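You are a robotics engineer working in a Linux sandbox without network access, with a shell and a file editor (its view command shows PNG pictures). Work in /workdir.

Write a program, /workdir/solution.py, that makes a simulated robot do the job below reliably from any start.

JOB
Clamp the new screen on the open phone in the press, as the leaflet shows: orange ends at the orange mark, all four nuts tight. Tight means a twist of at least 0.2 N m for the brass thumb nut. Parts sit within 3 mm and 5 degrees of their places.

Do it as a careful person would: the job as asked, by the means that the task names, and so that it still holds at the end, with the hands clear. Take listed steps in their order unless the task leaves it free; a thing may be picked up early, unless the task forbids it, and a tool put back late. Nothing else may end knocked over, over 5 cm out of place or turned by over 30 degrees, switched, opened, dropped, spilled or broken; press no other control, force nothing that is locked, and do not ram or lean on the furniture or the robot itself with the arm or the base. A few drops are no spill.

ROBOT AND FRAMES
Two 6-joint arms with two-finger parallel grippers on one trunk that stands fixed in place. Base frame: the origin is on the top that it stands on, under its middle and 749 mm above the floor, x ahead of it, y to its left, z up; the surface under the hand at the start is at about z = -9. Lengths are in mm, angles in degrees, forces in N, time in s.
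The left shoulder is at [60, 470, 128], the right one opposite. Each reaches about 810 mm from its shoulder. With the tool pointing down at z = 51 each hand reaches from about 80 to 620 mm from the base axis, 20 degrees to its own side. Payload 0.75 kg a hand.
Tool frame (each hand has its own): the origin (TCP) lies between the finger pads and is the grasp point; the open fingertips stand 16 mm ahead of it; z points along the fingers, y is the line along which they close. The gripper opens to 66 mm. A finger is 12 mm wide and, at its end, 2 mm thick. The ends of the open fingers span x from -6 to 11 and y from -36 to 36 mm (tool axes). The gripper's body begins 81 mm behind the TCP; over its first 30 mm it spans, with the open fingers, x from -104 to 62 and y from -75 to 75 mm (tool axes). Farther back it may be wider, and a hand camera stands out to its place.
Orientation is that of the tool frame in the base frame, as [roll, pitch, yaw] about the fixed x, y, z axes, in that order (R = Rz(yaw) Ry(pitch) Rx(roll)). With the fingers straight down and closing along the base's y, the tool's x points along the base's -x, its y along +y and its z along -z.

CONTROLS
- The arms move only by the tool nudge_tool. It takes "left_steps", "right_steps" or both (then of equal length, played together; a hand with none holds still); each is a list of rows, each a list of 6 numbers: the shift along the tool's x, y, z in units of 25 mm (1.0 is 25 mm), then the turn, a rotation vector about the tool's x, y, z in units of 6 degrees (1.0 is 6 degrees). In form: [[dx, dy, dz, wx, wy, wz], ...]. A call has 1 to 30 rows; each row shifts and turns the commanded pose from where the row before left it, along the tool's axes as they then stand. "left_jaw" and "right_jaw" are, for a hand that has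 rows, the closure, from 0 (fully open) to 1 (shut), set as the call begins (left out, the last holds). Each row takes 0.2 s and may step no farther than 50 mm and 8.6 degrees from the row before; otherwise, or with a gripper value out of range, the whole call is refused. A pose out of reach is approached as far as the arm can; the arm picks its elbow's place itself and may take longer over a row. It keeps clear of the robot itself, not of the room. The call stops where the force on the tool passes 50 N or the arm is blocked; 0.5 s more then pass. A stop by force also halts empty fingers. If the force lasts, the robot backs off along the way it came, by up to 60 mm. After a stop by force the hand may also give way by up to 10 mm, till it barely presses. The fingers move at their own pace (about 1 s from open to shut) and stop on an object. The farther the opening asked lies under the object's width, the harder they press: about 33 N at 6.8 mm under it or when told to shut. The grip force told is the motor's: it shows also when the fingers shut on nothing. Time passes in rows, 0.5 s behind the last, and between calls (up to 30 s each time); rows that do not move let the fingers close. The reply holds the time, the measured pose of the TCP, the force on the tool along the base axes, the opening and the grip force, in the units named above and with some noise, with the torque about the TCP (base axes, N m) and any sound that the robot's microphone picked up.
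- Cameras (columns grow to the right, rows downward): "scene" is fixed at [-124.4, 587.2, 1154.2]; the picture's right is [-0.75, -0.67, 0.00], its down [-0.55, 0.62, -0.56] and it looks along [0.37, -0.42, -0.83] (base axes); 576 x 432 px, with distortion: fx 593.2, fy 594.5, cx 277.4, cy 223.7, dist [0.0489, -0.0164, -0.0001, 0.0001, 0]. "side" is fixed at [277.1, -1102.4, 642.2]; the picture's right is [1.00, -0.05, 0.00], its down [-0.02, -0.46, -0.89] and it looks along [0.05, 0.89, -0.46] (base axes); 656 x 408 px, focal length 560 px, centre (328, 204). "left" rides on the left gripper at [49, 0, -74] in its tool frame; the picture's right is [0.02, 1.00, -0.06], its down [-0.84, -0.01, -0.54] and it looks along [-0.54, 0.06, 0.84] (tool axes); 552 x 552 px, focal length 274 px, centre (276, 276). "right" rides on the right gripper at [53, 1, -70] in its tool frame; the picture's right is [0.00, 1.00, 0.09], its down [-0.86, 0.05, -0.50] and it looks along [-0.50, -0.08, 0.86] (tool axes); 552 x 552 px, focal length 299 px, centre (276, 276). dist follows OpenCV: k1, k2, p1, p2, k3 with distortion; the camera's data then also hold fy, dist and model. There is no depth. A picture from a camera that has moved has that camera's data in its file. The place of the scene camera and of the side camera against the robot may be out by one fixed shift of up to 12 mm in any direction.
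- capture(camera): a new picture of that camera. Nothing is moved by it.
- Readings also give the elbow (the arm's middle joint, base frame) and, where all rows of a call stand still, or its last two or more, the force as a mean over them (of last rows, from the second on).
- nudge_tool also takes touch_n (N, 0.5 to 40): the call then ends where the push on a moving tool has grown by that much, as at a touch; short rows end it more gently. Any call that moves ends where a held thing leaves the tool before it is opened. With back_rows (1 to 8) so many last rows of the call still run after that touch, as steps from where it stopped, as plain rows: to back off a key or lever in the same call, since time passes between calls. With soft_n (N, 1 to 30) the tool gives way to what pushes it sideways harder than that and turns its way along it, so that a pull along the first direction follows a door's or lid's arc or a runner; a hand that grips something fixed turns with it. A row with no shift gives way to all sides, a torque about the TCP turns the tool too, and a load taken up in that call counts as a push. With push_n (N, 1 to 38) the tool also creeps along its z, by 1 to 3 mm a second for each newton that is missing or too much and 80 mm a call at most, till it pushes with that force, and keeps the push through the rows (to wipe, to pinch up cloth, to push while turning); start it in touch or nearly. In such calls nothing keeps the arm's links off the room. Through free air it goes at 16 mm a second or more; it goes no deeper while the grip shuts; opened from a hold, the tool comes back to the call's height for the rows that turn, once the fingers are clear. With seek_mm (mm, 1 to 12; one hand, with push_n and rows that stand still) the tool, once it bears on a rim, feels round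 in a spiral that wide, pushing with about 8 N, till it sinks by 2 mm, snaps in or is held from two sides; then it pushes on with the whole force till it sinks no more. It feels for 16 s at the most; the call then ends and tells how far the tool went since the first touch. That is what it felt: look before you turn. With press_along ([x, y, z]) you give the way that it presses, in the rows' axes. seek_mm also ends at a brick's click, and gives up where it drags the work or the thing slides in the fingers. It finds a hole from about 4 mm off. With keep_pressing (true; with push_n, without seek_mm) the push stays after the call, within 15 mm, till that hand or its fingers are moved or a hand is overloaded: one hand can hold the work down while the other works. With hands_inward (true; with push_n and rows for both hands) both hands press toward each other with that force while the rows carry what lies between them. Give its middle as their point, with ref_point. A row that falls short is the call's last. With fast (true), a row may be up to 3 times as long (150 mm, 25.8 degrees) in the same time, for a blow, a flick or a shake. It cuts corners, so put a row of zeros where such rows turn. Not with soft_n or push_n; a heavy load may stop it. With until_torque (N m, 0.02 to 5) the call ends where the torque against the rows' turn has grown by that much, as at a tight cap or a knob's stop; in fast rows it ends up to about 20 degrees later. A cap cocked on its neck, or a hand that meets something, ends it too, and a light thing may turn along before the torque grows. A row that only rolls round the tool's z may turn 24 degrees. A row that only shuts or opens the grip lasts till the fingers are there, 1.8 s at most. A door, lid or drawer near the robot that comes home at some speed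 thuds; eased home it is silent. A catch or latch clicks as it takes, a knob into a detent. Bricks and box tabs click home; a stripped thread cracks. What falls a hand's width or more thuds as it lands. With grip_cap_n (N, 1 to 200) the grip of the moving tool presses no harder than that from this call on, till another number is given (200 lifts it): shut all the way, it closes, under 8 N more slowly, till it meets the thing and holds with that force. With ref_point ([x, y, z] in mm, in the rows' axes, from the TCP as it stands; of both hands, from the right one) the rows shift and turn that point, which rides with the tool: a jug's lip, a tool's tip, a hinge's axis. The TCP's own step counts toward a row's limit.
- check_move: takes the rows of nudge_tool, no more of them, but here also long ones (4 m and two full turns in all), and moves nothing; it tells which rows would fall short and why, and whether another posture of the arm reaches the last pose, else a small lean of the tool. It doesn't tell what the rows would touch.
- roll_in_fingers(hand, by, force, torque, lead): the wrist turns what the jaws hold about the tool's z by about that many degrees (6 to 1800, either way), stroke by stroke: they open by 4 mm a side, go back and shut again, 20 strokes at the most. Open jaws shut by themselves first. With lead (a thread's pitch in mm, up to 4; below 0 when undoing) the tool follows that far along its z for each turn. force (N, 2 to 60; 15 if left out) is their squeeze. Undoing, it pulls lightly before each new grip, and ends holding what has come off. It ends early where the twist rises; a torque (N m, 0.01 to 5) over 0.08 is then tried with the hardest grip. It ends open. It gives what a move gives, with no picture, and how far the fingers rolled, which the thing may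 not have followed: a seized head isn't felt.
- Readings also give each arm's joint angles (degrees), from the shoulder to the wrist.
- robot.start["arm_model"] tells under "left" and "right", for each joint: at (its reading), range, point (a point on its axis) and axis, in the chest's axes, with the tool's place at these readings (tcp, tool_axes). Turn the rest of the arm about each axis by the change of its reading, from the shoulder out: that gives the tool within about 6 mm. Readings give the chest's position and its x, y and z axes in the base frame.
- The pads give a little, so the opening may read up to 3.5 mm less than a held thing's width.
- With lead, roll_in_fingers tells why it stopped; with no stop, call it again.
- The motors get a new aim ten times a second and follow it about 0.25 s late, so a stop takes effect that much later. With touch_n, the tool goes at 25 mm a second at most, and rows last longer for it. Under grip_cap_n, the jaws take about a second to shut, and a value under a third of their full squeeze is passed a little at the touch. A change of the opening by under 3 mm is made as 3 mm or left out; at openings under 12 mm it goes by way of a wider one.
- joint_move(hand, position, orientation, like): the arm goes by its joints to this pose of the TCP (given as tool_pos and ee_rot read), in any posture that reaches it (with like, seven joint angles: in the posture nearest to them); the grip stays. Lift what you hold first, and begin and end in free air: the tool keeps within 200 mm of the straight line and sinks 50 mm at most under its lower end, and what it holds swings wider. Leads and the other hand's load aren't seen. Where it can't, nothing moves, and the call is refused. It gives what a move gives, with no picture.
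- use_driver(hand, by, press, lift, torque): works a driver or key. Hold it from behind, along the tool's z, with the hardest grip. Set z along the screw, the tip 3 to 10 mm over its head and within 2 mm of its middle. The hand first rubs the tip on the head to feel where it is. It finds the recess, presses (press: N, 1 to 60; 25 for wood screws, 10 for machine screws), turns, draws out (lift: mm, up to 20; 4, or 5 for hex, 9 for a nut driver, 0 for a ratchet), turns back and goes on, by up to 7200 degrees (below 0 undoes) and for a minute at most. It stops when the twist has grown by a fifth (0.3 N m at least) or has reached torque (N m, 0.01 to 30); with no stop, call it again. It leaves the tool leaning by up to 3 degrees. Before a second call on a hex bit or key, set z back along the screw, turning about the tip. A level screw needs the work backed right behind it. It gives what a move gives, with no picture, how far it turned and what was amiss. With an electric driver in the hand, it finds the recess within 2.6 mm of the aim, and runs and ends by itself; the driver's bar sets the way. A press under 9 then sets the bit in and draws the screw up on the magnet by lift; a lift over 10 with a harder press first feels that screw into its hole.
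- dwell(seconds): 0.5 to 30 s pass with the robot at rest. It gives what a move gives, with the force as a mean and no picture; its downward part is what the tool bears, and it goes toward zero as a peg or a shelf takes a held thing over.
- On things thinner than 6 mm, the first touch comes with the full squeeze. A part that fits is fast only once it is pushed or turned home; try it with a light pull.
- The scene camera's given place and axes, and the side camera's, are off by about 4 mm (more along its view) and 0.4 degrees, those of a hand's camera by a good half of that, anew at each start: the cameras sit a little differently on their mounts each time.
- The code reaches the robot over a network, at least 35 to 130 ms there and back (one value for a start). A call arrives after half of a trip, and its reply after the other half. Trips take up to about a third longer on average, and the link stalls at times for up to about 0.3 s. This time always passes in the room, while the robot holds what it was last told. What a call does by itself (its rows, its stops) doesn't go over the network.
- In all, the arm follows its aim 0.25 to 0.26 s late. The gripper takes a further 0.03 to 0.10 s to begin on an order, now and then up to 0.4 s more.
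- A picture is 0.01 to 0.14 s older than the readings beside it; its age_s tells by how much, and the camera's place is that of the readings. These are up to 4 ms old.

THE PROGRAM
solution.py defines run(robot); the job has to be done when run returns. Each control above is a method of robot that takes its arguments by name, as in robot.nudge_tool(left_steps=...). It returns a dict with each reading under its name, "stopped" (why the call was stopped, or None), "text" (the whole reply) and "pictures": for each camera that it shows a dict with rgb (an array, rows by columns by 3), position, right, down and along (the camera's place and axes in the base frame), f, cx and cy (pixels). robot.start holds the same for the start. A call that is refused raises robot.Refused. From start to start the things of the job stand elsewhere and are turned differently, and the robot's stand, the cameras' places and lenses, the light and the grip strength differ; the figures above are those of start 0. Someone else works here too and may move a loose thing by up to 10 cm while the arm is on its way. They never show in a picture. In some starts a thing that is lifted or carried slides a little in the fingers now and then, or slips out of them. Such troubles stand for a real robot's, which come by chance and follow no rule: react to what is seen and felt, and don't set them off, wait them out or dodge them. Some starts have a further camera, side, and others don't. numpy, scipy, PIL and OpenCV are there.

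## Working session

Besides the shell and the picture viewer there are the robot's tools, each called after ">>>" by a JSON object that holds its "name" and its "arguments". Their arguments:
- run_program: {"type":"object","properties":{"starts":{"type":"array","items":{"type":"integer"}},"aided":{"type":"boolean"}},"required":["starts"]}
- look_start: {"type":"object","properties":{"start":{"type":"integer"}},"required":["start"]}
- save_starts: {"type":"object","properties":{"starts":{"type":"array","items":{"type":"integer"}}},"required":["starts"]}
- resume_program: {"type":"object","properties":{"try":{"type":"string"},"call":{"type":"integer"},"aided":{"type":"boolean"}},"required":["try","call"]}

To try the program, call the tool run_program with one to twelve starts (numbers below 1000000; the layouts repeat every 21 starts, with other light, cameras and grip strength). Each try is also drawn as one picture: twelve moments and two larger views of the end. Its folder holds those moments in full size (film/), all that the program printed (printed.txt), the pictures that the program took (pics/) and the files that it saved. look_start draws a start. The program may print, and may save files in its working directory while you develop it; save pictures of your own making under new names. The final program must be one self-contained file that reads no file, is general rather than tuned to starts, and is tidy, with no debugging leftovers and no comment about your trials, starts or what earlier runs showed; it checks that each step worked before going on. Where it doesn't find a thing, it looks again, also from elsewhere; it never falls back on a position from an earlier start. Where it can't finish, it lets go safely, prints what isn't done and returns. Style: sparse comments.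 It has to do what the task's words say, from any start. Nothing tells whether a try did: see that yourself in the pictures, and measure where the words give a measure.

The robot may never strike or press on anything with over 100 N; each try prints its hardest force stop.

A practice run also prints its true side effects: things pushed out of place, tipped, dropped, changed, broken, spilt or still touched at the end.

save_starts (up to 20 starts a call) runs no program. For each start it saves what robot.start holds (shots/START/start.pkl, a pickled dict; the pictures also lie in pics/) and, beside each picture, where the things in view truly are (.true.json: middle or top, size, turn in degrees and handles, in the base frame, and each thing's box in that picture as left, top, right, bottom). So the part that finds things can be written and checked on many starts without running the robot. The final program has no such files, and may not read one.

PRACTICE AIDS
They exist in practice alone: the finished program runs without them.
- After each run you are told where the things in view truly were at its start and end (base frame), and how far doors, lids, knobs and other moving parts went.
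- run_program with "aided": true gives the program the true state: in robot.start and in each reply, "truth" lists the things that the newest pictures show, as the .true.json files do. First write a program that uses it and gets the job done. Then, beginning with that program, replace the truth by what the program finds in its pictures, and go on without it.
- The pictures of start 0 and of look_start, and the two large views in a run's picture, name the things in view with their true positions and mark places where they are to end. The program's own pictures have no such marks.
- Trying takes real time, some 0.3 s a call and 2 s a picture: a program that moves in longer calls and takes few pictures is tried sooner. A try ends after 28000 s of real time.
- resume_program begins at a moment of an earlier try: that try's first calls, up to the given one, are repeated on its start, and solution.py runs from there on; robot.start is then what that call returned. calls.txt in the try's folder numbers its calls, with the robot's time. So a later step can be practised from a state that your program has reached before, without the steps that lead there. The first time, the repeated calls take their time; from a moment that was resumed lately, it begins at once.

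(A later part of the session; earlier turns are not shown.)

View /workdir/v/a.png

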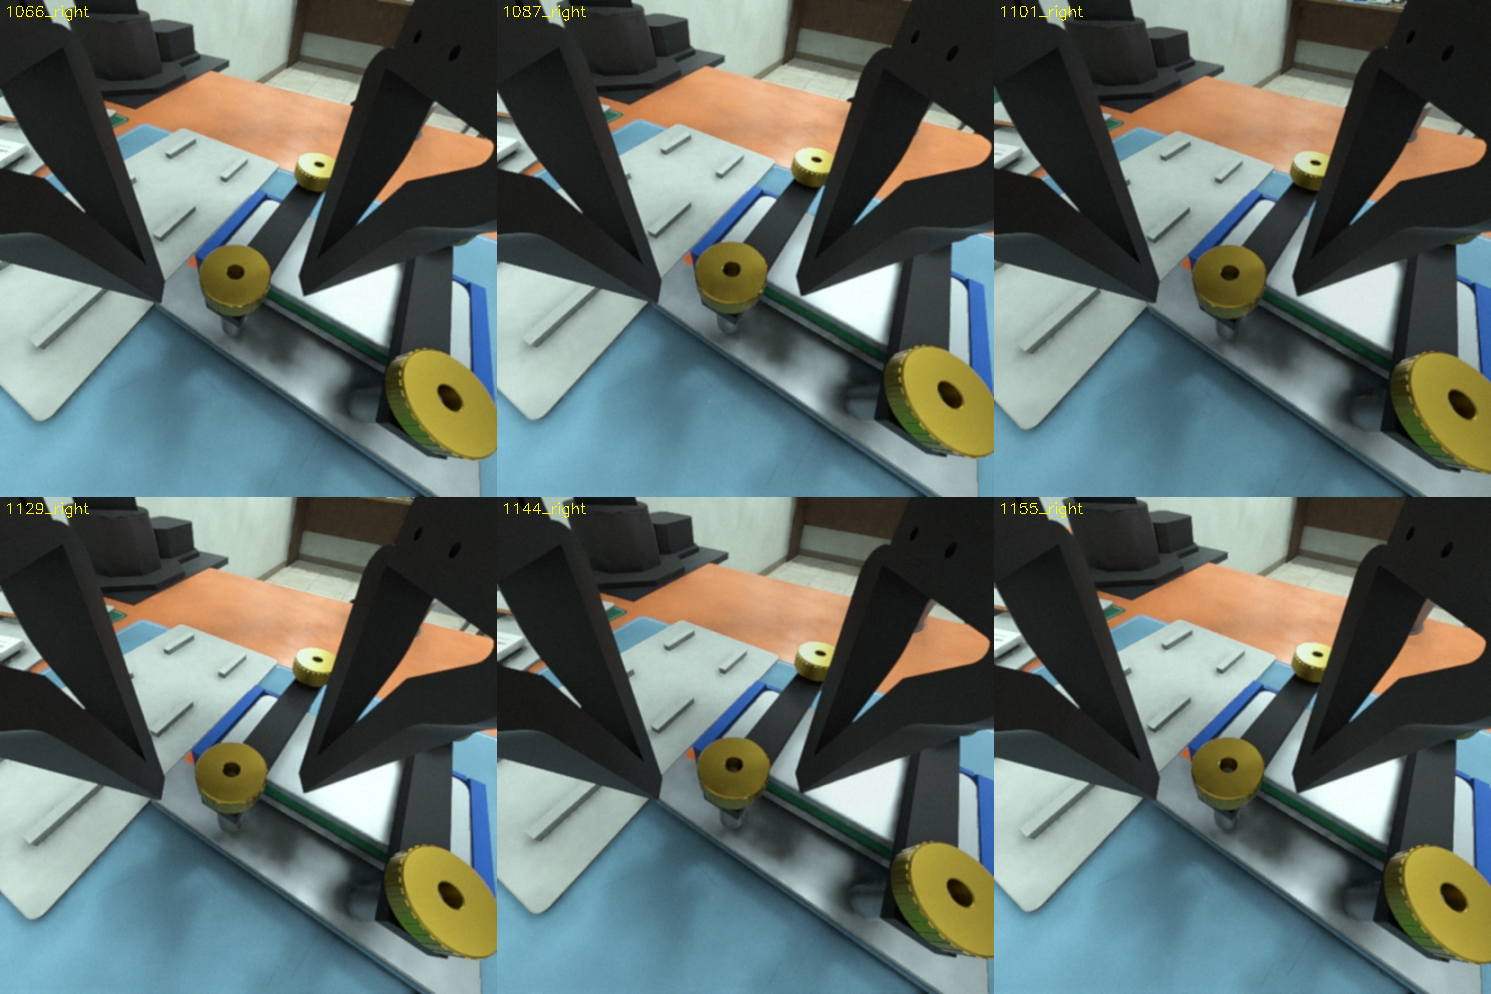

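```bash
cd /workdir && cat src/i_job.py | sed -n 1,520p
```

```text
# ---------------------------------------------------------------- knowing what is where

SURVEY = {  # x, y, z, yaw, pitch
    "right": [(200, -200, 240, 0, 0), (270, -260, 240, -85, 0), (330, -250, 240, 0, 0), (410, -160, 230, 0, 15),
              (380, -20, 230, 10, 10), (270, -60, 220, 60, 5)],
    "left": [(420, 330, 230, 0, 20), (350, 400, 240, 0, 0), (260, 380, 240, -45, -10), (110, 250, 240, -90, -10),
             (150, 180, 240, -70, 5), (240, 220, 240, 0, 0), (380, 150, 230, 0, 10), (280, 100, 220, -60, 5)]}
BASE_VIEWS = [(0, 0, 230), (0, 25, 200), (80, 12, 210), (-80, 12, 210), (-150, 25, 200)]  # turn, lean, distance
CLOSE_VIEWS = [(-100, 0, 200), (0, 15, 190), (100, 0, 200)]
KIT_Y = (-345, 510)  # other kits lie beyond
TIGHT = 0.2  # N m


class Lost(Trouble):
    """A part, or else the base, is not where it was."""

    def __init__(self, part=None):
        super().__init__(f"the {(part.kind if part else PRESS).name} is not where it was")
        self.part = part


class Moved(Trouble):
    """A part was seen in a new place."""


class Bench:
    def __init__(self, robot):
        self.arms = [Arm(robot, "right"), Arm(robot, "left")]
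        self.world = World(self.arms)
        self.arm = self.spot = None
        self.load = self.held = self.grasped = None  # the part in the hand; its pose there, now and at first
        self.parts, self.hints, self.rest, self.clutter = [], [], [], []
        self.searches = collections.Counter()

    @property
    def scale(self):
        return self.world.scale

    @property
    def base(self):
        return self.world.pose(self.spot)

    def seat_pose(self, kind, index, like=None):
        """A seat, turned as near to the pose `like` as the part's symmetry allows."""
        seat = SEATS[kind][index]
        T = self.base @ pose(seat[:3, 3] * self.scale, seat[:3, :3])
        return T if like is None else T @ pose(yaw=kind.period * round(yaw_of(inv(T) @ like) / kind.period))

    def of_kind(self, kind):
        return [part for part in self.parts if part.kind is kind]

    def missing(self, kind):
        return len(self.of_kind(kind)) < len(SEATS[kind])

    def free_seats(self, kind):
        return [i for i in range(len(SEATS[kind])) if all(part.seat != i for part in self.of_kind(kind))]

    def things(self):
        return [Part(PRESS, self.base)] + self.parts + self.clutter

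    def in_the_way(self, T, skip=None):
        """The base and the parts that may hide something at T."""
        return [(PRESS.shape, self.base)] + [
            (part.kind.shape, self.arm.tool() @ self.held if part is self.load else part.T) for part in self.parts
            if part is not skip and (part is self.load or norm((part.T - T)[:2, 3]) < 130)]

    # ---- moving about

    def floor(self, p, hang=17.0):
        """The lowest safe height of the tool over a point."""
        gap = footprint_gap(PRESS, self.base, self.scale, p) if self.spot else 0
        tops = [apply(part.T, part.kind.corners(self.scale))[:, 2].max() + 15 for part in self.parts + self.clutter
                if part is not self.load and norm(part.T[:2, 3] - p[:2]) < 105 + part.kind.size[:2].max() / 2]
        return hang + max(tops + [self.world.table + np.interp(gap, [85, 130], [88, 48]) * self.scale])

    def park(self, arm):
        arm.travel(tool_down([300, -470 * arm.sign, 230], 0), self.floor, 40)

    def use(self, arm):
        if arm is not self.arm:
            self.park(self.arms[1 - self.arms.index(arm)])
            self.arm = arm

    def view_of(self, point, turn, lean, distance):
        """A picture of a point from a side and distance; None if the arm cannot take it."""
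        arm = self.arm
        out = unit((point - arm.chain.shoulder) * [1, 1, 0])
        upright = tool_down(point, np.degrees(np.arctan2(out[1], out[0])) + turn)[:3, :3]
        for extra in range(0, 40, 4):
            R = rot(np.cross(out, Z) * (lean + extra)) @ upright
            T = pose(arm.clear(point - R @ (arm.mount[:3, 3] + np.array([-0.33, 0, 0.94]) * distance), self.floor), R)
            if arm.margin(T) > 3:
                try:
                    arm.travel(T, self.floor, 40)
                except Trouble:
                    break
                return arm.look()
        return None

    def look_around(self):
        views = []
        for arm in sorted(self.arms, key=lambda arm: arm is not self.arm):
            self.use(arm)
            arm.jaws(OPEN)
            for x, y, z, yaw, pitch in SURVEY[arm.side]:
                shift = np.random.uniform(-1, 1, 2) * 20 * bool(self.spot)
                try:
                    arm.travel(tool_down([x, y, z + shift[0]], yaw + shift[1], pitch), self.floor, 40)
                except Trouble:
                    continue
                views.append(arm.look())
        return views

    # ---- the base

    def move_base(self, T):
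        for part in self.parts:
            if part.seat is not None:
                part.T = pose([*T[:2, 3], self.world.table], yaw=yaw_of(T)) @ inv(self.base) @ part.T
        self.spot = Spot(*T[:2, 3], yaw_of(T))

    def find_base(self, views):
        fits = [fit for view in views for fit in scan(view, PRESS, self.world.table, self.scale, 5)]
        if fits:
            self.move_base(max(fits, key=lambda fit: fit.rating ** 3 * fit.count).T)
        return bool(fits)

    def calibrate(self):
        """Look at the base from several sides with each arm, to learn where the hands truly are."""
        for arm in sorted(self.arms, key=lambda arm: arm is not self.arm):
            self.use(arm)
            for attempt in range(3):
                seen = []
                for turn, lean, distance in BASE_VIEWS:
                    view = self.view_of(self.base[:3, 3] + 15 * Z, turn + 20 * attempt, lean, distance)
                    fit = examine(view, PRESS, self.base, self.scale, 30, 9, loose=4) if view else Fit(self.base)
                    dbg('calib', arm.side, round(fit.score, 2), round(float(fit.rating), 2))
                    if fit.score > 0.42:
                        fit = fit_shape([view], PRESS.shape, fit.T, self.scale, [5, 5, 8, 4, 4, 4], 2)
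                        seen.append(Sighting(self.spot, view, fit, self.scale))
                        self.world.sightings.append(seen[-1])
                        self.world.solve()
                    elif view:
                        self.find_base([view])
                dbg('misfit', np.array([s.misfit for s in seen]), self.world.table, self.scale)
                if sum(sighting.misfit < 25 and sighting.spot is self.spot for sighting in seen) >= 4:
                    break
                self.world.sightings = [sighting for sighting in self.world.sightings if sighting not in seen]
                self.world.solve()
                self.move_base(self.base)
            else:
                return False
        return True

    def track_base(self, view, anew=False):
        """Measure the loose base again, as this arm sees it from here; tells how far it has moved."""
        others, before = self.in_the_way(self.base)[1:], self.base
        fit = examine(view, PRESS, before, self.scale, 3, 0, others)
        for shift, turn, enough in ((18, 12, 0.5), (60, 24, 0.4)):
            if fit.score < enough:
                fit = best_of([fit, examine(view, PRESS, before, self.scale, shift, turn, others)])
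        change = untwist(inv(before) @ fit.T)
        dbg('base', round(fit.score, 2), round(float(fit.rating), 2), round(fit.count), change)
        if fit.score < 0.33 + 0.1 * (norm(change[:2]) > 6):
            raise Lost()
        if anew or norm(change[:2]) > 1.5 or abs(change[5]) > 0.7:
            self.spot = Spot(*fit.T[:2, 3], yaw_of(fit.T))
        self.world.sightings.append(Sighting(self.spot, view, fit, self.scale))
        self.world.solve(3)
        view.T = view.arm.camera(view.q)
        for part in self.parts:
            if part.seat is not None:
                part.T = self.base @ inv(before) @ part.T
        return norm(change[:2]) + abs(change[5])

    # ---- the parts

    def take_stock(self, views):
        """Find the parts that are missing; doubtful finds become hints."""
        for view in views:
            view.T = view.arm.camera(view.q)
        room, rated = find_carton([view for view in views if view.arm.side == "left"], self.world.table), []
        self.clutter = [Part(*room)] if room else self.clutter
        for kind in filter(self.missing, SEATS):
            z, guesses = self.world.table + kind.lift * self.scale, []
            for fit in sorted((fit for view in views for fit in scan(view, kind, z, self.scale)), key=lambda fit: -fit.rating):
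                T = pose([*fit.T[:2, 3], z], yaw=yaw_of(fit.T))
                if KIT_Y[0] < T[1, 3] < KIT_Y[1] and all(
                        norm((T - other)[:2, 3]) > 7 or abs(wrap(yaw_of(inv(T) @ other), kind.period)) > 20 for other in guesses):
                    guesses.append(T)
            rated += [(support(views, kind, T, self.scale), kind, T) for T in guesses[:20]]
        self.hints = []
        for rating, kind, T in sorted(rated, key=lambda item: -item[0]):
            gaps = [footprint_gap(thing.kind, thing.T, self.scale, T[:3, 3]) for thing in self.things()]
            if self.missing(kind):
                dbg('stock', kind.name, f'{rating:.2f} {T[0, 3]:.0f},{T[1, 3]:.0f},{yaw_of(T):.0f}', round(min(gaps)))
                if rating > 0.42 and min(gaps) > min(kind.size[:2]) / 2 - 6 and not (kind is NUT and self.searches[NUT]):
                    self.parts.append(Part(kind, T))
                elif all(norm((T - hint.T)[:2, 3]) > 50 for hint in self.hints + self.parts if hint.kind is kind):
                    self.hints.append(Part(kind, T))
        self.rest = self.rest or self.slots_of_rest()

    def slots_of_rest(self):
        """Phone, screen and plate lie in a row, so two of them tell where the third is."""
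        row = [next((part.T for part in self.of_kind(kind)), None) for kind in (PHONE, SCREEN, PLATE)]
        found = [T for T in row if T is not None]
        if len(found) == 2:
            k = [T is None for T in row].index(True)
            a, b = (T[:3, 3] for T in found)
            found.append(pose(a + (b - a) * (-1, 0.5, 2)[k], found[0][:3, :3]))
            self.hints.insert(0, Part((PHONE, SCREEN, PLATE)[k], found[-1]))
        return [T[:3, 3] for T in found]

    def forget(self, part):
        self.parts.remove(part)
        self.hints.insert(0, part)

    def inspect(self, part):
        """Look closely from three sides for a part that may lie near its last pose."""
        kind, table = part.kind, self.world.table
        for attempt in range(4):
            point = np.r_[part.T[:2, 3], min(part.T[2, 3], table + 30)]
            self.use(min(self.arms, key=lambda arm: abs(norm((point - arm.chain.shoulder)[:2]) - 380) - 40 * (arm is self.arm)))
            self.arm.jaws(OPEN, rows=1)
            views = [self.view_of(point, turn + 25 * attempt, lean, distance) for turn, lean, distance in CLOSE_VIEWS]
            views = [view for view in views if view]
            if footprint_gap(PRESS, self.base, self.scale, point) < 30:
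                for view in views:
                    with contextlib.suppress(Lost):
                        self.track_base(view)
            twins = [kind.middle(twin.T, self.scale) for twin in self.of_kind(kind)]
            fit = hunt(views, kind, part.T, self.scale, table, self.in_the_way(part.T), twins)
            dbg('HUNT', kind.name, np.array([fit.rating, fit.score, fit.worst, fit.count]), keep_hunt(self, views, part, fit))
            if fit.rating < 0.25:
                return
            before, part.T, part.seat = part.T, resting(kind, fit.T), None
            plausible = tilt_of(part.T) < 20 or (attempt and part.T[:3, 2] @ before[:3, 2] > 0.9)
            if plausible and norm((part.T - before)[:2, 3]) < 70 and fit.rating > 0.5 - 0.06 * attempt:
                self.parts.append(part)
                if kind is NUT or not part.fell:
                    self.accept(part)
                return

    def find(self, kind):
        """Follow the hints to missing parts of a kind; failing that, look everywhere again."""
        for hint in [hint for hint in self.hints if hint.kind is kind][:5]:
            self.hints.remove(hint)
            if self.missing(kind):
                self.inspect(hint)
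        if self.missing(kind):
            self.searches[kind] += 1
            self.take_stock(self.look_around())

    def locate(self, part):
        """Bring a part's pose up to date from a new picture."""
        view, kind, others = self.arm.look(), part.kind, self.in_the_way(part.T, part)
        best = examine(view, kind, part.T, self.scale, 7, 6, others)
        if best.rating < 0.55:
            taken = [other for other in self.things() if other is not part]
            fits = [fit for fit in scan(view, kind, part.T[2, 3], self.scale) if norm((fit.T - part.T)[:2, 3]) < 130
                    and all(footprint_gap(other.kind, other.T, self.scale, fit.T[:3, 3]) > 0 for other in taken)]
            fits = [fit for fit in fits if fit.rating > 0.5 and tilt_of(part.T) < 4]
            other = best_of(fits + [examine(view, kind, part.T, self.scale, 16, 9, others)])
            best = other if other.rating > best.rating + 0.05 else best
        change = untwist(inv(part.T) @ best.T) * [1, 1, 1, 1, 1, kind is not NUT]
        dbg('locate', kind.name, round(best.score, 2), round(float(best.rating), 2), round(best.count), change)
        if best.rating < 0.3:
            raise Lost(part)
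        part.T = resting(kind, best.T, part.T)
        if norm(change[:2]) > 14 or abs(wrap(change[5], kind.period)) > 10:
            raise Moved(f"the {kind.name} has been moved")

    def track_load(self, view):
        """Measure how the part sits in the fingers; it may have slid or swung there."""
        kind, tool = self.load.kind, self.arm.tool()
        pivot, expected = tool @ PADS, tool @ (self.held if self.grasped is None else self.grasped)
        others = self.in_the_way(expected, self.load)
        freedom = [1, 1, 1, 1, 1, 0.05 if kind is NUT and abs(self.held[2, 2]) > 0.9 else 1]

        def fit_from(T, sigma):
            return rate([view], kind, fit_shape([view], kind.shape, T, self.scale, np.multiply(sigma, freedom), 5, others, pivot=pivot), self.scale)

        def doubted(fit):
            return fit.rating - 0.06 - min(0.12, 0.015 * norm(rotvec(inv(expected) @ fit.T)))

        best = fit_from(expected, [1.2, 1.5, 1, 1, 1, 1.5] if self.grasped is None else 0.5)
        swings = [pivot @ twist([0, 0, 0, 0, swing, 0]) @ inv(pivot) @ tool @ self.held for swing in (0, 7, -7, 16, -16)]
        slid = max((fit_from(T, [3, 2, 3, 2, 5, 2]) for swung in swings
                    for T in [swung] + view.search(kind.shape, swung, self.scale, 10, step=1, others=others, count=2)), key=doubted)
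        dbg('load', np.array([best.rating, slid.rating]), round(best.count), untwist(inv(pivot) @ best.T @ inv(expected) @ pivot), *([] if doubted(slid) <= best.rating else ['SLID', untwist(inv(pivot) @ slid.T @ inv(expected) @ pivot)]), self.arm.width)
        if doubted(slid) > best.rating:
            best, self.grasped = slid, None
        if best.rating < 0.22:
            raise Trouble(f"the {kind.name} cannot be made out in the hand")
        self.held = inv(tool) @ best.T
        if self.grasped is None:
            self.grasped = self.held

    def track(self, anew=False):
        view = self.arm.look()
        moved = self.track_base(view, anew)
        self.track_load(view)
        return moved

    def accept(self, part):
        """Count a part as in place if it is."""
        for index in self.free_seats(part.kind):
            miss = untwist(inv(self.seat_pose(part.kind, index, part.T)) @ part.T)
            if part.kind is NUT:
                seated = norm(miss[:2]) < 3.5 and -12 < miss[2] < 4 and tilt_of(part.T) < 10
            else:
                seated = norm(miss[:2]) < (1.9 if part.kind is PLATE else 2.5) and abs(miss[2]) < 2.2 and norm(miss[3:]) < 3.5
            if seated:
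                part.seat = index
        return part.seat is not None


# ---------------------------------------------------------------- the job

class Job(Bench):
    bearing = 3  # mm by which the hand bears down on a nut, to keep the press from turning along

    def planner(self):
        return Planner(self.world, self.things(), self.rest)

    # ---- taking and placing

    def approach(self, part, way):
        """Bring the open fingers round a part, looking at it on the way."""
        arm, kind = way.arm, part.kind
        self.use(arm)
        opening = opening_for(way.width - 6 * (len(part.failed) % 2 == 0))
        arm.jaws(opening, rows=1)
        clear = (kind.size[2] - kind.tips[2]) * self.scale + 5
        if tilt_of(part.T) > 60:
            clear = 19 - apply(inv(way.grip), kind.corners(self.scale))[:, 2].min()

        def above(height):
            return arm.within_reach(part.T @ way.lean @ way.grip @ pose(-Z * height))

        arm.travel(max((above(clear + gap) for gap in (90, 70, 50, 30)), key=lambda T: min(0, arm.margin(T))), self.floor, 30)
        self.locate(part)
        arm.glide(above(clear + 30), 20)
        self.locate(part)
        for _ in range(3):
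            aimed = above(clear)
            arm.glide(aimed)
            arm.settle(aimed, 0.7, 3)
            self.locate(part)
            if norm((inv(arm.tool()) @ above(clear))[:2, 3]) < 2:
                break
        arm.settle(above(clear), 0.5 if way.width > 50 or opening < way.width + 10 else 1.2, 5)
        arm.glide(above(0), 5)
        arm.settle(above(0), 0.8, 5, height=1)
        dbg('at grasp', untwist(inv(above(0)) @ arm.tool()), arm.reply[arm.side + '_wrist_force'])
        if (inv(arm.tool()) @ above(0))[2, 3] > 2.5:
            raise Trouble(f"the fingers do not get round the {kind.name}")

    def grasp(self, part, way, squeeze):
        self.approach(part, way)
        way.arm.jaws(0, squeeze, 7)
        dbg('width', way.arm.width, round(way.width, 1), way.arm.reply[way.arm.side + '_grasp_force'])
        if not way.width - 5.5 < way.arm.width < way.width + 2.5:
            raise Trouble(f"the grip missed the {part.kind.name}")

    def pick(self, part, way):
        arm = way.arm
        self.grasp(part, way, part.kind.squeeze)
        self.load, self.held, self.grasped = part, inv(arm.tool()) @ part.T @ way.lean, None
        part.seat = None
        self.lift()
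        self.track_load(arm.look())

    def carry_floor(self, p):
        tool = self.arm.tool()
        return self.floor(p, max(17, tool[2, 3] - apply(tool @ self.held, self.load.kind.corners(self.scale))[:, 2].min()))

    def lift(self):
        here = self.arm.tool()
        self.arm.glide(self.arm.within_reach(raised(here, max(5, self.carry_floor(here[:3, 3]) - here[2, 3]))), 10)

    def tool_for(self, goal):
        return self.arm.within_reach(goal @ inv(self.held))

    def miss(self, goal):
        return untwist(inv(goal) @ self.arm.tool() @ self.held)

    def let_go(self):
        arm = self.arm
        if self.load:
            self.load.T = arm.tool() @ self.held
        self.load = None
        arm.jaws(arm.width + 8)
        here = arm.tool()
        height = max(20, self.floor(here[:3, 3]) - here[2, 3])
        arm.glide(arm.within_reach(here @ pose(-Z * height)), 10)

    def set_down(self, goal):
        arm, part = self.arm, self.load
        arm.travel(self.tool_for(raised(goal, 50)), self.carry_floor, 20)
        with contextlib.suppress(Trouble):
            self.track_load(arm.look())
        arm.glide(self.tool_for(raised(goal, 6)))
        arm.settle(self.tool_for(raised(goal, 5)), 1, 3, height=1)
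        arm.glide(self.tool_for(raised(goal, part.kind.drop - 1)), 3, exact=False)
        self.let_go()
        part.T = resting(part.kind, part.T, ground=apply(goal, part.kind.corners(self.scale))[:, 2].min())

    def slide_free(self, part):
        """Draw a flat part away from what hems it in, with the fingertips on its top."""
        arm, start, shift = self.planner().best_slide(part)
        give = 0.7 + 1.8 * (norm((start[:3, 3] - arm.chain.shoulder)[:2]) / 400) ** 2  # the arm is softer farther out
        part.missed, part.failed = 0, []
        self.use(arm)
        arm.jaws(min(part.kind.size[:2]) / 2, rows=1)
        arm.travel(arm.within_reach(raised(start, 12)), self.floor)
        for depth in range(9):
            arm.glide(arm.within_reach(raised(start, -depth)), 3, exact=False, rest=2)
            if (arm.tool() - start)[2, 3] + depth > give:
                break
        dbg('=== SLIDE', part.kind.name, arm.side, shift, depth, (arm.tool() - start)[:3, 3], arm.reply[arm.side + '_wrist_force'])
        arm.glide(arm.within_reach(pose(shift - Z * depth) @ start), 3, exact=False, rest=3)
        dbg('=== slid', (arm.tool() - start)[:3, 3], arm.reply[arm.side + '_wrist_force'])
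        part.T = pose((arm.tool() - start)[:3, 3] * [1, 1, 0]) @ part.T
        arm.glide(arm.within_reach(raised(arm.tool(), 15)), 5)
        self.forget(part)

    def hover(self, goal, height):
        """Carry the load over its seat, and follow the base if that has been moved."""
        for _ in range(3):
            self.arm.travel(self.tool_for(raised(goal(), height)), self.carry_floor, 20)
            if self.track(True) < 6:
                break

    def line_up(self, goal, height):
        """Hold the part a little above its seat, true to the base as last seen."""
        arm, below = self.arm, height - self.miss(goal())[2]
        if below > 2:
            arm.glide(arm.within_reach(raised(arm.tool(), below + 3)), 5)
            self.track()
        arm.glide(self.tool_for(raised(goal(), height + 1)), 8)
        self.track()
        arm.settle(self.tool_for(raised(goal(), height)))
        dbg('lined up', self.miss(goal()), true_miss(self.load.kind, goal()))

    def wiggle(self, goal, radius):
        """Circle the held part round a pose while it bears down."""
        arm, path = self.arm, []
        for k in range(17):
            swing = pose(rot(Z * 45 * k) @ X * radius * (k < 16), yaw=0.5 * radius * np.sin(k * np.pi / 8))
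            path.append(arm.nearby(self.tool_for(goal @ swing), arm.q))
        arm.follow(path, exact=False)

    def insert(self, part, index, way):
        kind, guide = part.kind, part.kind.guide * self.scale

        def goal():
            return self.seat_pose(kind, index, way.goal)

        def sunk_to(height):
            self.track()
            miss = self.miss(goal())
            dbg('down', round(height, 1), miss, self.arm.reply[self.arm.side + '_wrist_force'], true_miss(kind, goal()))
            return miss[2] < height + 1.5 and norm(miss[3:5]) < 2.5

        self.hover(goal, self.world.table + HOVER * self.scale - goal()[2, 3])
        for attempt in range(4):
            self.line_up(goal, guide + 3)
            for height in sorted({max(kind.drop, guide - 7), kind.drop}, reverse=True):
                self.arm.glide(self.tool_for(raised(goal(), height - 1.3)), 2.5, exact=False)
                if not sunk_to(height):
                    self.wiggle(raised(goal(), height - 1.3), 1.2 + 0.5 * attempt)
                    if not sunk_to(height):
                        break
            else:
                if kind is not PLATE or norm(self.miss(goal())[:2]) < 1 + 0.3 * attempt:
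                    self.let_go()
                    part.seat = index
                    self.arm.jaws(OPEN, rows=3)
                    return self.confirm([part], self.arm.look())
        raise Trouble(f"the {kind.name} does not go into its seat")

    def confirm(self, parts, view):
        """Make sure that parts lie in their seats."""
        self.track_base(view)
        for part in parts:
            seat = self.seat_pose(part.kind, part.seat, part.T)
            fit = examine(view, part.kind, seat, self.scale, 3, 3, self.in_the_way(part.T, part), 0.5)
            dbg('CONFIRM', part.kind.name, round(float(fit.rating), 2), untwist(inv(seat) @ fit.T), true_miss(part.kind, seat))
            part.T, part.seat = fit.T, None
            if fit.rating < 0.35 or not self.accept(part):
                raise Lost(part)

    # ---- nuts

    def bear_on(self, goal):
        """Move the load slowly while it touches the work; a stop by force only ends the move."""
        with contextlib.suppress(Trouble):
            self.arm.glide(self.tool_for(goal), 1.5, exact=False)

    def feel_for_stud(self, goal):
        """Rub the nut to and fro on the stud's tip; once it stops following the hand, tells where it is caught."""
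        arm, places = self.arm, []
        for k in range(9):
            self.bear_on(pose(rot(Z * 135 * k) @ X * 3) @ goal)
            places.append((arm.tool() @ self.held)[:3, 3])
            dbg('feel', (places[-1] - goal[:3, 3]).round(1), arm.reply[arm.side + '_wrist_force'][2], true_miss(NUT, goal))
            if k > 1 and all(norm((a - b)[:2]) < 2.2 for a, b in itertools.combinations(places[-3:], 2)):
                return pose(np.mean(places[-3:], 0), goal[:3, :3])
        return None

    def start_nut(self, nut, index, way):
        arm = self.arm

        def goal():
            seat = self.seat_pose(NUT, index, way.goal)
            return pose(seat[:3, 3], (seat @ way.grip @ self.held)[:3, :3])

        self.hover(goal, 24)
        for attempt in range(3):
```

```bash
cd /workdir; sed -n 520,800p src/i_job.py | grep -v "dbg("; for s in 325; do ls runs/043_start$s/pics/*.png | awk -F/ '{print $NF}' | sort -n | tail -75 | tr '\n' ' '; done; cat runs/043_start325/pics/1155_right.json; cat mont.py
```

```text
        for attempt in range(3):
            self.line_up(goal, 9)
            if abs(self.held[2, 2]) < np.cos(8 * DEG) or abs(self.held[0, 3] - 2) > 7:
                raise Trouble("the nut has shifted in the fingers")
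            self.bear_on(raised(goal(), -1))
            caught = self.feel_for_stud(raised(goal(), -1.5 - 0.7 * attempt))
            if caught is not None:
                break
        else:
            raise Trouble("the nut does not go onto its stud")
        nut.T, nut.seat, nut.wound, self.load = pose(caught[:3, 3]), index, 0.0, None
        turns = np.arange(0, 160 - arm.rolled(), 7.5)
        arm.follow([arm.joints(self.tool_for(raised(turned(caught, -turn), -2))) for turn in turns], exact=False)

    def nut_grip(self, nut, heading, offset):
        return self.arm.within_reach(tool_down(nut.T[:3, 3] + 18.5 * Z, heading) @ pose(-offset * X))

    def regrip(self, nut, firm):
        """Let go, wind the wrist back, look where the nut is and take it again; tells the hand's heading."""
        arm, width = self.arm, NUT.size[0] * self.scale
        arm.jaws(2 * width, rows=3)
        here = arm.tool()
        sag = 30 * norm(here[:2, 2]) + 0.4 * max(0, 45 - arm.q[2])
        over_bars = here[2, 3] - sag - 17 - self.world.table - BAR_TOP * self.scale
        if over_bars < 0:
            arm.glide(arm.within_reach(raised(here, 1 - over_bars)))
        arm.roll(-160 - arm.rolled())
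        heading, view = yaw_of(arm.tool() @ pose(R=POINT_DOWN)), arm.look()
        fit = best_of(examine(view, NUT, nut.T, self.scale, shift, 0, (), 1.5) for shift in (5, 15))
        if fit.rating < 0.3 or tilt_of(fit.T) > 8:
            raise Lost(nut)
        nut.T = pose([*fit.T[:2, 3], max(fit.T[2, 3], self.world.table + BAR_TOP * self.scale)])
        arm.settle(self.nut_grip(nut, heading, 2 * firm), 0.6, 4, height=0.6)
        arm.jaws(0, FULL_GRIP if firm else 20, 5)
        if abs(arm.width - width + 1.5) > 3.5:
            raise Lost(nut)
        return heading

    def firm_stroke(self, nut, free, careful):
        """Turn about the stud in steps, bearing down; tells the twists met beyond the `free` ones of running down."""
        arm, heading, hard = self.arm, self.regrip(nut, True), []
        width = arm.width
        while arm.rolled() < (160 if hard else 105) and len(hard) < 9 and max(hard, default=0) < TIGHT + 0.16:
            angle = 5 if hard or (careful and arm.rolled() < -110) else 20
            steps = np.linspace(heading, heading - angle, angle // 7 + 2)[1:]
            sunk = (self.nut_grip(nut, heading, 2) - arm.tool())[2, 3]
            depth = min(sunk, 2) + self.bearing if angle == 5 else np.clip(sunk, 1.2, 2.5)
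            arm.follow([arm.nearby(raised(self.nut_grip(nut, step, 2), -depth), arm.q) for step in steps], exact=False, rest=3)
            heading, torque = steps[-1], arm.reply[arm.side + "_torque"][2]
            slipping = arm.width < width - 1.9 or norm((arm.tool() - self.nut_grip(nut, heading, 2))[:2, 3]) > 5
            if hard or slipping or torque > np.median(free) + 0.14:
                hard.append(torque - np.median(free))
            else:
                free += [torque] * (angle > 5)
                nut.wound += angle
            if slipping or (hard and max(hard) > max(TIGHT + 0.04, 2 * hard[-1])):
                break
        return hard

    def tighten(self, nut):
        """Run the nut down and turn it until, in two grips, it has resisted by more than the twist asked for."""
        arm, free, peaks = self.arm, [0.07] * 3, []
        while nut.wound < 900:
            self.regrip(nut, False)
            if nut.wound < 600:
                arm.glide(raised(arm.tool(), -1.5), exact=False)
            arm.roll(320)
            nut.wound += 320
        while nut.wound < 3600 and len(peaks) < 6 and sum(peak > TIGHT + 0.12 - 0.015 * (len(peaks) - 2) for peak in peaks) < 2:
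            hard = self.firm_stroke(nut, free, bool(peaks))
            peaks += sorted(hard)[-1:]
            if len(hard) > 6 and min(hard[2:]) > 0.6 * max(hard):  # no slip, so the whole press may have turned along
                self.bearing = min(self.bearing + 4, 11)
        nut.tight = sum(peak > TIGHT + 0.03 for peak in peaks) > 1
        self.let_go()
        if not nut.tight:
            raise Trouble("a nut does not get tight")

    def go_on_with(self, nut):
        """Return to a nut that is on its stud but not yet tight."""
        way = self.planner().best_way(nut, nut.T)
        if way.arm is None:
            raise Lost(nut)
        nut.failed.append(way.key)
        self.approach(nut, way)
        nut.wound = min(nut.wound, 900)
        self.tighten(nut)

    def draw_nearer(self):
        """If a stud is at the end of both arms' reach, pull the press a little toward one of them by a bar."""
        studs = [self.seat_pose(NUT, i)[:3, 3] for i in range(len(STUDS))
                 if not any(nut.tight and nut.seat == i for nut in self.of_kind(NUT))]
        reach = max(min(norm((stud - arm.chain.shoulder)[:2]) for arm in self.arms) for stud in studs)
        home = self.world.pose(self.world.sightings[0].spot)[:3, 3]
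        arm = min(self.arms, key=lambda arm: norm(home - arm.chain.shoulder))
        toward = unit((arm.chain.shoulder - home) * [1, 1, 0])
        length = 28 - (self.base[:3, 3] - home) @ toward
        bar = min(self.of_kind(BAR), key=lambda bar: (len(bar.failed), -bar.T[:3, 3] @ toward))
        if reach < 577 or length < 12 or len(bar.failed) > 1:
            return
        way = self.planner().best_way(bar, bar.T, arms=[arm])
        if way.arm:
            bar.failed.append(way.key)
            self.grasp(bar, way, FULL_GRIP)
            start = arm.tool()
            for lead in range(0, 25, 6):
                arm.glide(pose((toward - 0.15 * Z) * (length + lead)) @ start, 3, exact=False, rest=3)
                if (arm.tool() - start)[:3, 3] @ toward > length:
                    break
            self.move_base(pose((arm.tool() - start)[:3, 3]) @ self.base)
            self.let_go()
            arm.jaws(OPEN, rows=3)
            self.confirm([bar], arm.look())

    # ---- the order of work

    def next_move(self, kind):
        """Match the loose parts of a kind to its free seats; no seat means a stop on the table."""
        loose, planner = [part for part in self.of_kind(kind) if part.seat is None], self.planner()
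        for part in loose:
            if tilt_of(part.T) > 60 and kind.holds:
                return part, None, planner.best_tumble(part)
        ways = {(part, i): planner.best_way(part, self.seat_pose(kind, i)) for part in loose for i in self.free_seats(kind)}
        pairs = min((list(zip(loose, order)) for order in itertools.permutations(self.free_seats(kind))),
                    key=lambda pairs: sum(min(ways[pair].cost, 70) for pair in pairs))
        part, index = min(pairs, key=lambda pair: (footprint_gap(PRESS, self.base, self.scale, pair[0].T[:3, 3]) > 20, ways[pair].cost))
        way = ways[part, index]
        detour = max(10, (70 if kind.lift else 25) - 15 * len(part.failed))
        if way.cost > detour + 5:
            stopover = planner.best_stopover(part, self.seat_pose(kind, index))
            if stopover.cost + detour < way.cost:
                return part, None, stopover
        return part, index, way

    def step(self, kind):
        """Bring one part of a kind nearer to its place."""
        if kind is NUT:
            self.draw_nearer()
        if not self.free_seats(kind):
            return self.go_on_with(min(self.of_kind(NUT), key=lambda nut: (nut.tight, len(nut.failed))))
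        part, index, way = self.next_move(kind)
        if way.arm is None:
            raise Lost(part)
        if part.missed > 1 and kind not in (NEST, NUT) and tilt_of(part.T) < 20 and part.T[2, 3] < self.world.table + 8:
            return self.slide_free(part)
        part.failed.append(way.key)
        part.fell, part.missed = False, part.missed + 1
        try:
            self.pick(part, way)
        except Moved:
            part.failed, part.missed = [], 0
            raise
        part.missed = 0
        if index is None:
            self.set_down(way.goal)
        elif kind is NUT:
            self.start_nut(part, index, way)
            self.tighten(part)
        else:
            self.insert(part, index, way)
        part.failed = []
        if kind is NEST and not self.free_seats(NEST):
            self.confirm(self.of_kind(BED) + self.of_kind(NEST), self.view_of(self.base[:3, 3], 0, 5, 230) or self.arm.look())

    def back_off(self):
        """Get the hand empty and clear after something went wrong."""
        arm, part = self.arm, self.load
        if part:
            arm.jaws(0, part.kind.squeeze, 7)
        if part and arm.width > 3:
            with contextlib.suppress(Trouble):
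                self.lift()
                return self.set_down(self.lay_by(part))
        if self.load:
            part.fell = True
            self.forget(part)
        self.let_go()

    def lay_by(self, part):
        """Where to put the load down: where it came from if that is sound, or else on a free spot."""
        now = self.arm.tool() @ self.held
        goals = [resting(part.kind, turned(pose(spot, now[:3, :3]), turn), ground=spot[2])
                 for spot in self.planner().free_spots(part) for turn in (0, 60, -60, 120, -120)]
        if tilt_of(part.T) < 1 and footprint_gap(PRESS, self.base, self.scale, part.T[:3, 3]) > 10:
            goals.insert(0, part.T)
        return max(goals, key=lambda goal: min(3, *(self.arm.margin(raised(goal, dz) @ inv(self.held)) for dz in (0, 50))))

    def undone(self):
        return [kind for kind, seats in SEATS.items() if sum(part.done for part in self.of_kind(kind)) < len(seats)]

    def get_ready(self):
        for _ in range(3):
            views = self.look_around()
            if self.find_base(views) and self.calibrate():
                return self.take_stock(views)
        raise Trouble("the press base was not found")

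    def work(self):
        self.get_ready()
        steps = collections.Counter()
        while self.undone():
            kind = self.undone()[0]
            steps[kind] += 1
            if self.missing(kind) and self.searches[kind] > 3:
                raise Trouble(f"a {kind.name} was not found")
            if steps[kind] > 20 + 8 * len(SEATS[kind]):
                raise Trouble(f"a {kind.name} could not be fitted")
            try:
                (self.find if self.missing(kind) else self.step)(kind)
            except Trouble as trouble:
                with contextlib.suppress(Trouble):
                    self.recover(trouble)

    def recover(self, trouble):
        for _ in range(3):
            with contextlib.suppress(Trouble):
                self.back_off()
                break
        if isinstance(trouble, Lost) and trouble.part:
            self.forget(trouble.part)
        elif isinstance(trouble, Lost):
            self.find_base(self.look_around())


def run(robot):
    job = Job(robot)
    try:
        job.work()
    except Trouble as trouble:
        print(f"Stopped, as {trouble}. Not done: {', '.join(kind.name for kind in job.undone())}.")
    if job.arm:
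        with contextlib.suppress(Trouble):
            job.park(job.arm)
473_right.png 477_right.png 479_right.png 484_right.png 488_right.png 492_right.png 495_right.png 510_right.png 518_left.png 521_left.png 524_left.png 531_left.png 536_left.png 539_left.png 550_left.png 558_left.png 566_left.png 574_left.png 594_left.png 614_left.png 634_left.png 651_left.png 663_left.png 677_left.png 680_left.png 684_left.png 691_left.png 694_left.png 697_left.png 708_left.png 715_left.png 727_left.png 736_left.png 759_left.png 779_left.png 795_left.png 809_left.png 812_left.png 815_left.png 822_left.png 825_left.png 838_right.png 841_right.png 844_right.png 852_right.png 856_right.png 859_right.png 868_right.png 876_right.png 884_right.png 890_right.png 911_right.png 933_right.png 949_right.png 966_left.png 969_left.png 972_left.png 978_left.png 981_left.png 994_right.png 998_right.png 1001_right.png 1008_right.png 1012_right.png 1015_right.png 1024_right.png 1031_right.png 1039_right.png 1046_right.png 1066_right.png 1087_right.png 1101_right.png 1129_right.png 1144_right.png 1155_right.png {"position": [442.9, -55.2, 154.4], "right": [0.4394, -0.8969, -0.0495], "down": [-0.7321, -0.3894, 0.559], "along": [-0.5206, -0.2093, -0.8277], "f": 250.1, "cx": 276.0, "cy": 276.0, "age_s": 0.026}import sys,cv2,numpy as np,glob
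def mont(files,cols,scale,out='v/a.png',flip=True):
    ims=[]
    for f in files:
        im=cv2.imread(f) if isinstance(f,str) else f
        if flip: im=im[::-1,::-1]
        im=cv2.resize(im,None,fx=scale,fy=scale,interpolation=cv2.INTER_CUBIC if scale>1 else cv2.INTER_AREA)
        if isinstance(f,str): cv2.putText(im,f.split('/')[-1][:-4],(4,16),0,.5,(0,255,255),1)
        ims.append(im)
    while len(ims)%cols: ims.append(ims[0]*0)
    cv2.imwrite(out,np.vstack([np.hstack(ims[i:i+cols]) for i in range(0,len(ims),cols)]))
if __name__=='__main__': mont(sys.argv[3:],int(sys.argv[1]),float(sys.argv[2]))
```

```bash
cd /workdir && python3 mont.py 3 0.9 $(for n in 663_left 795_left 949_right 1015_right 1024_right 1031_right; do echo runs/043_start325/pics/${n}.png; done)
```

```text
(no output)
```

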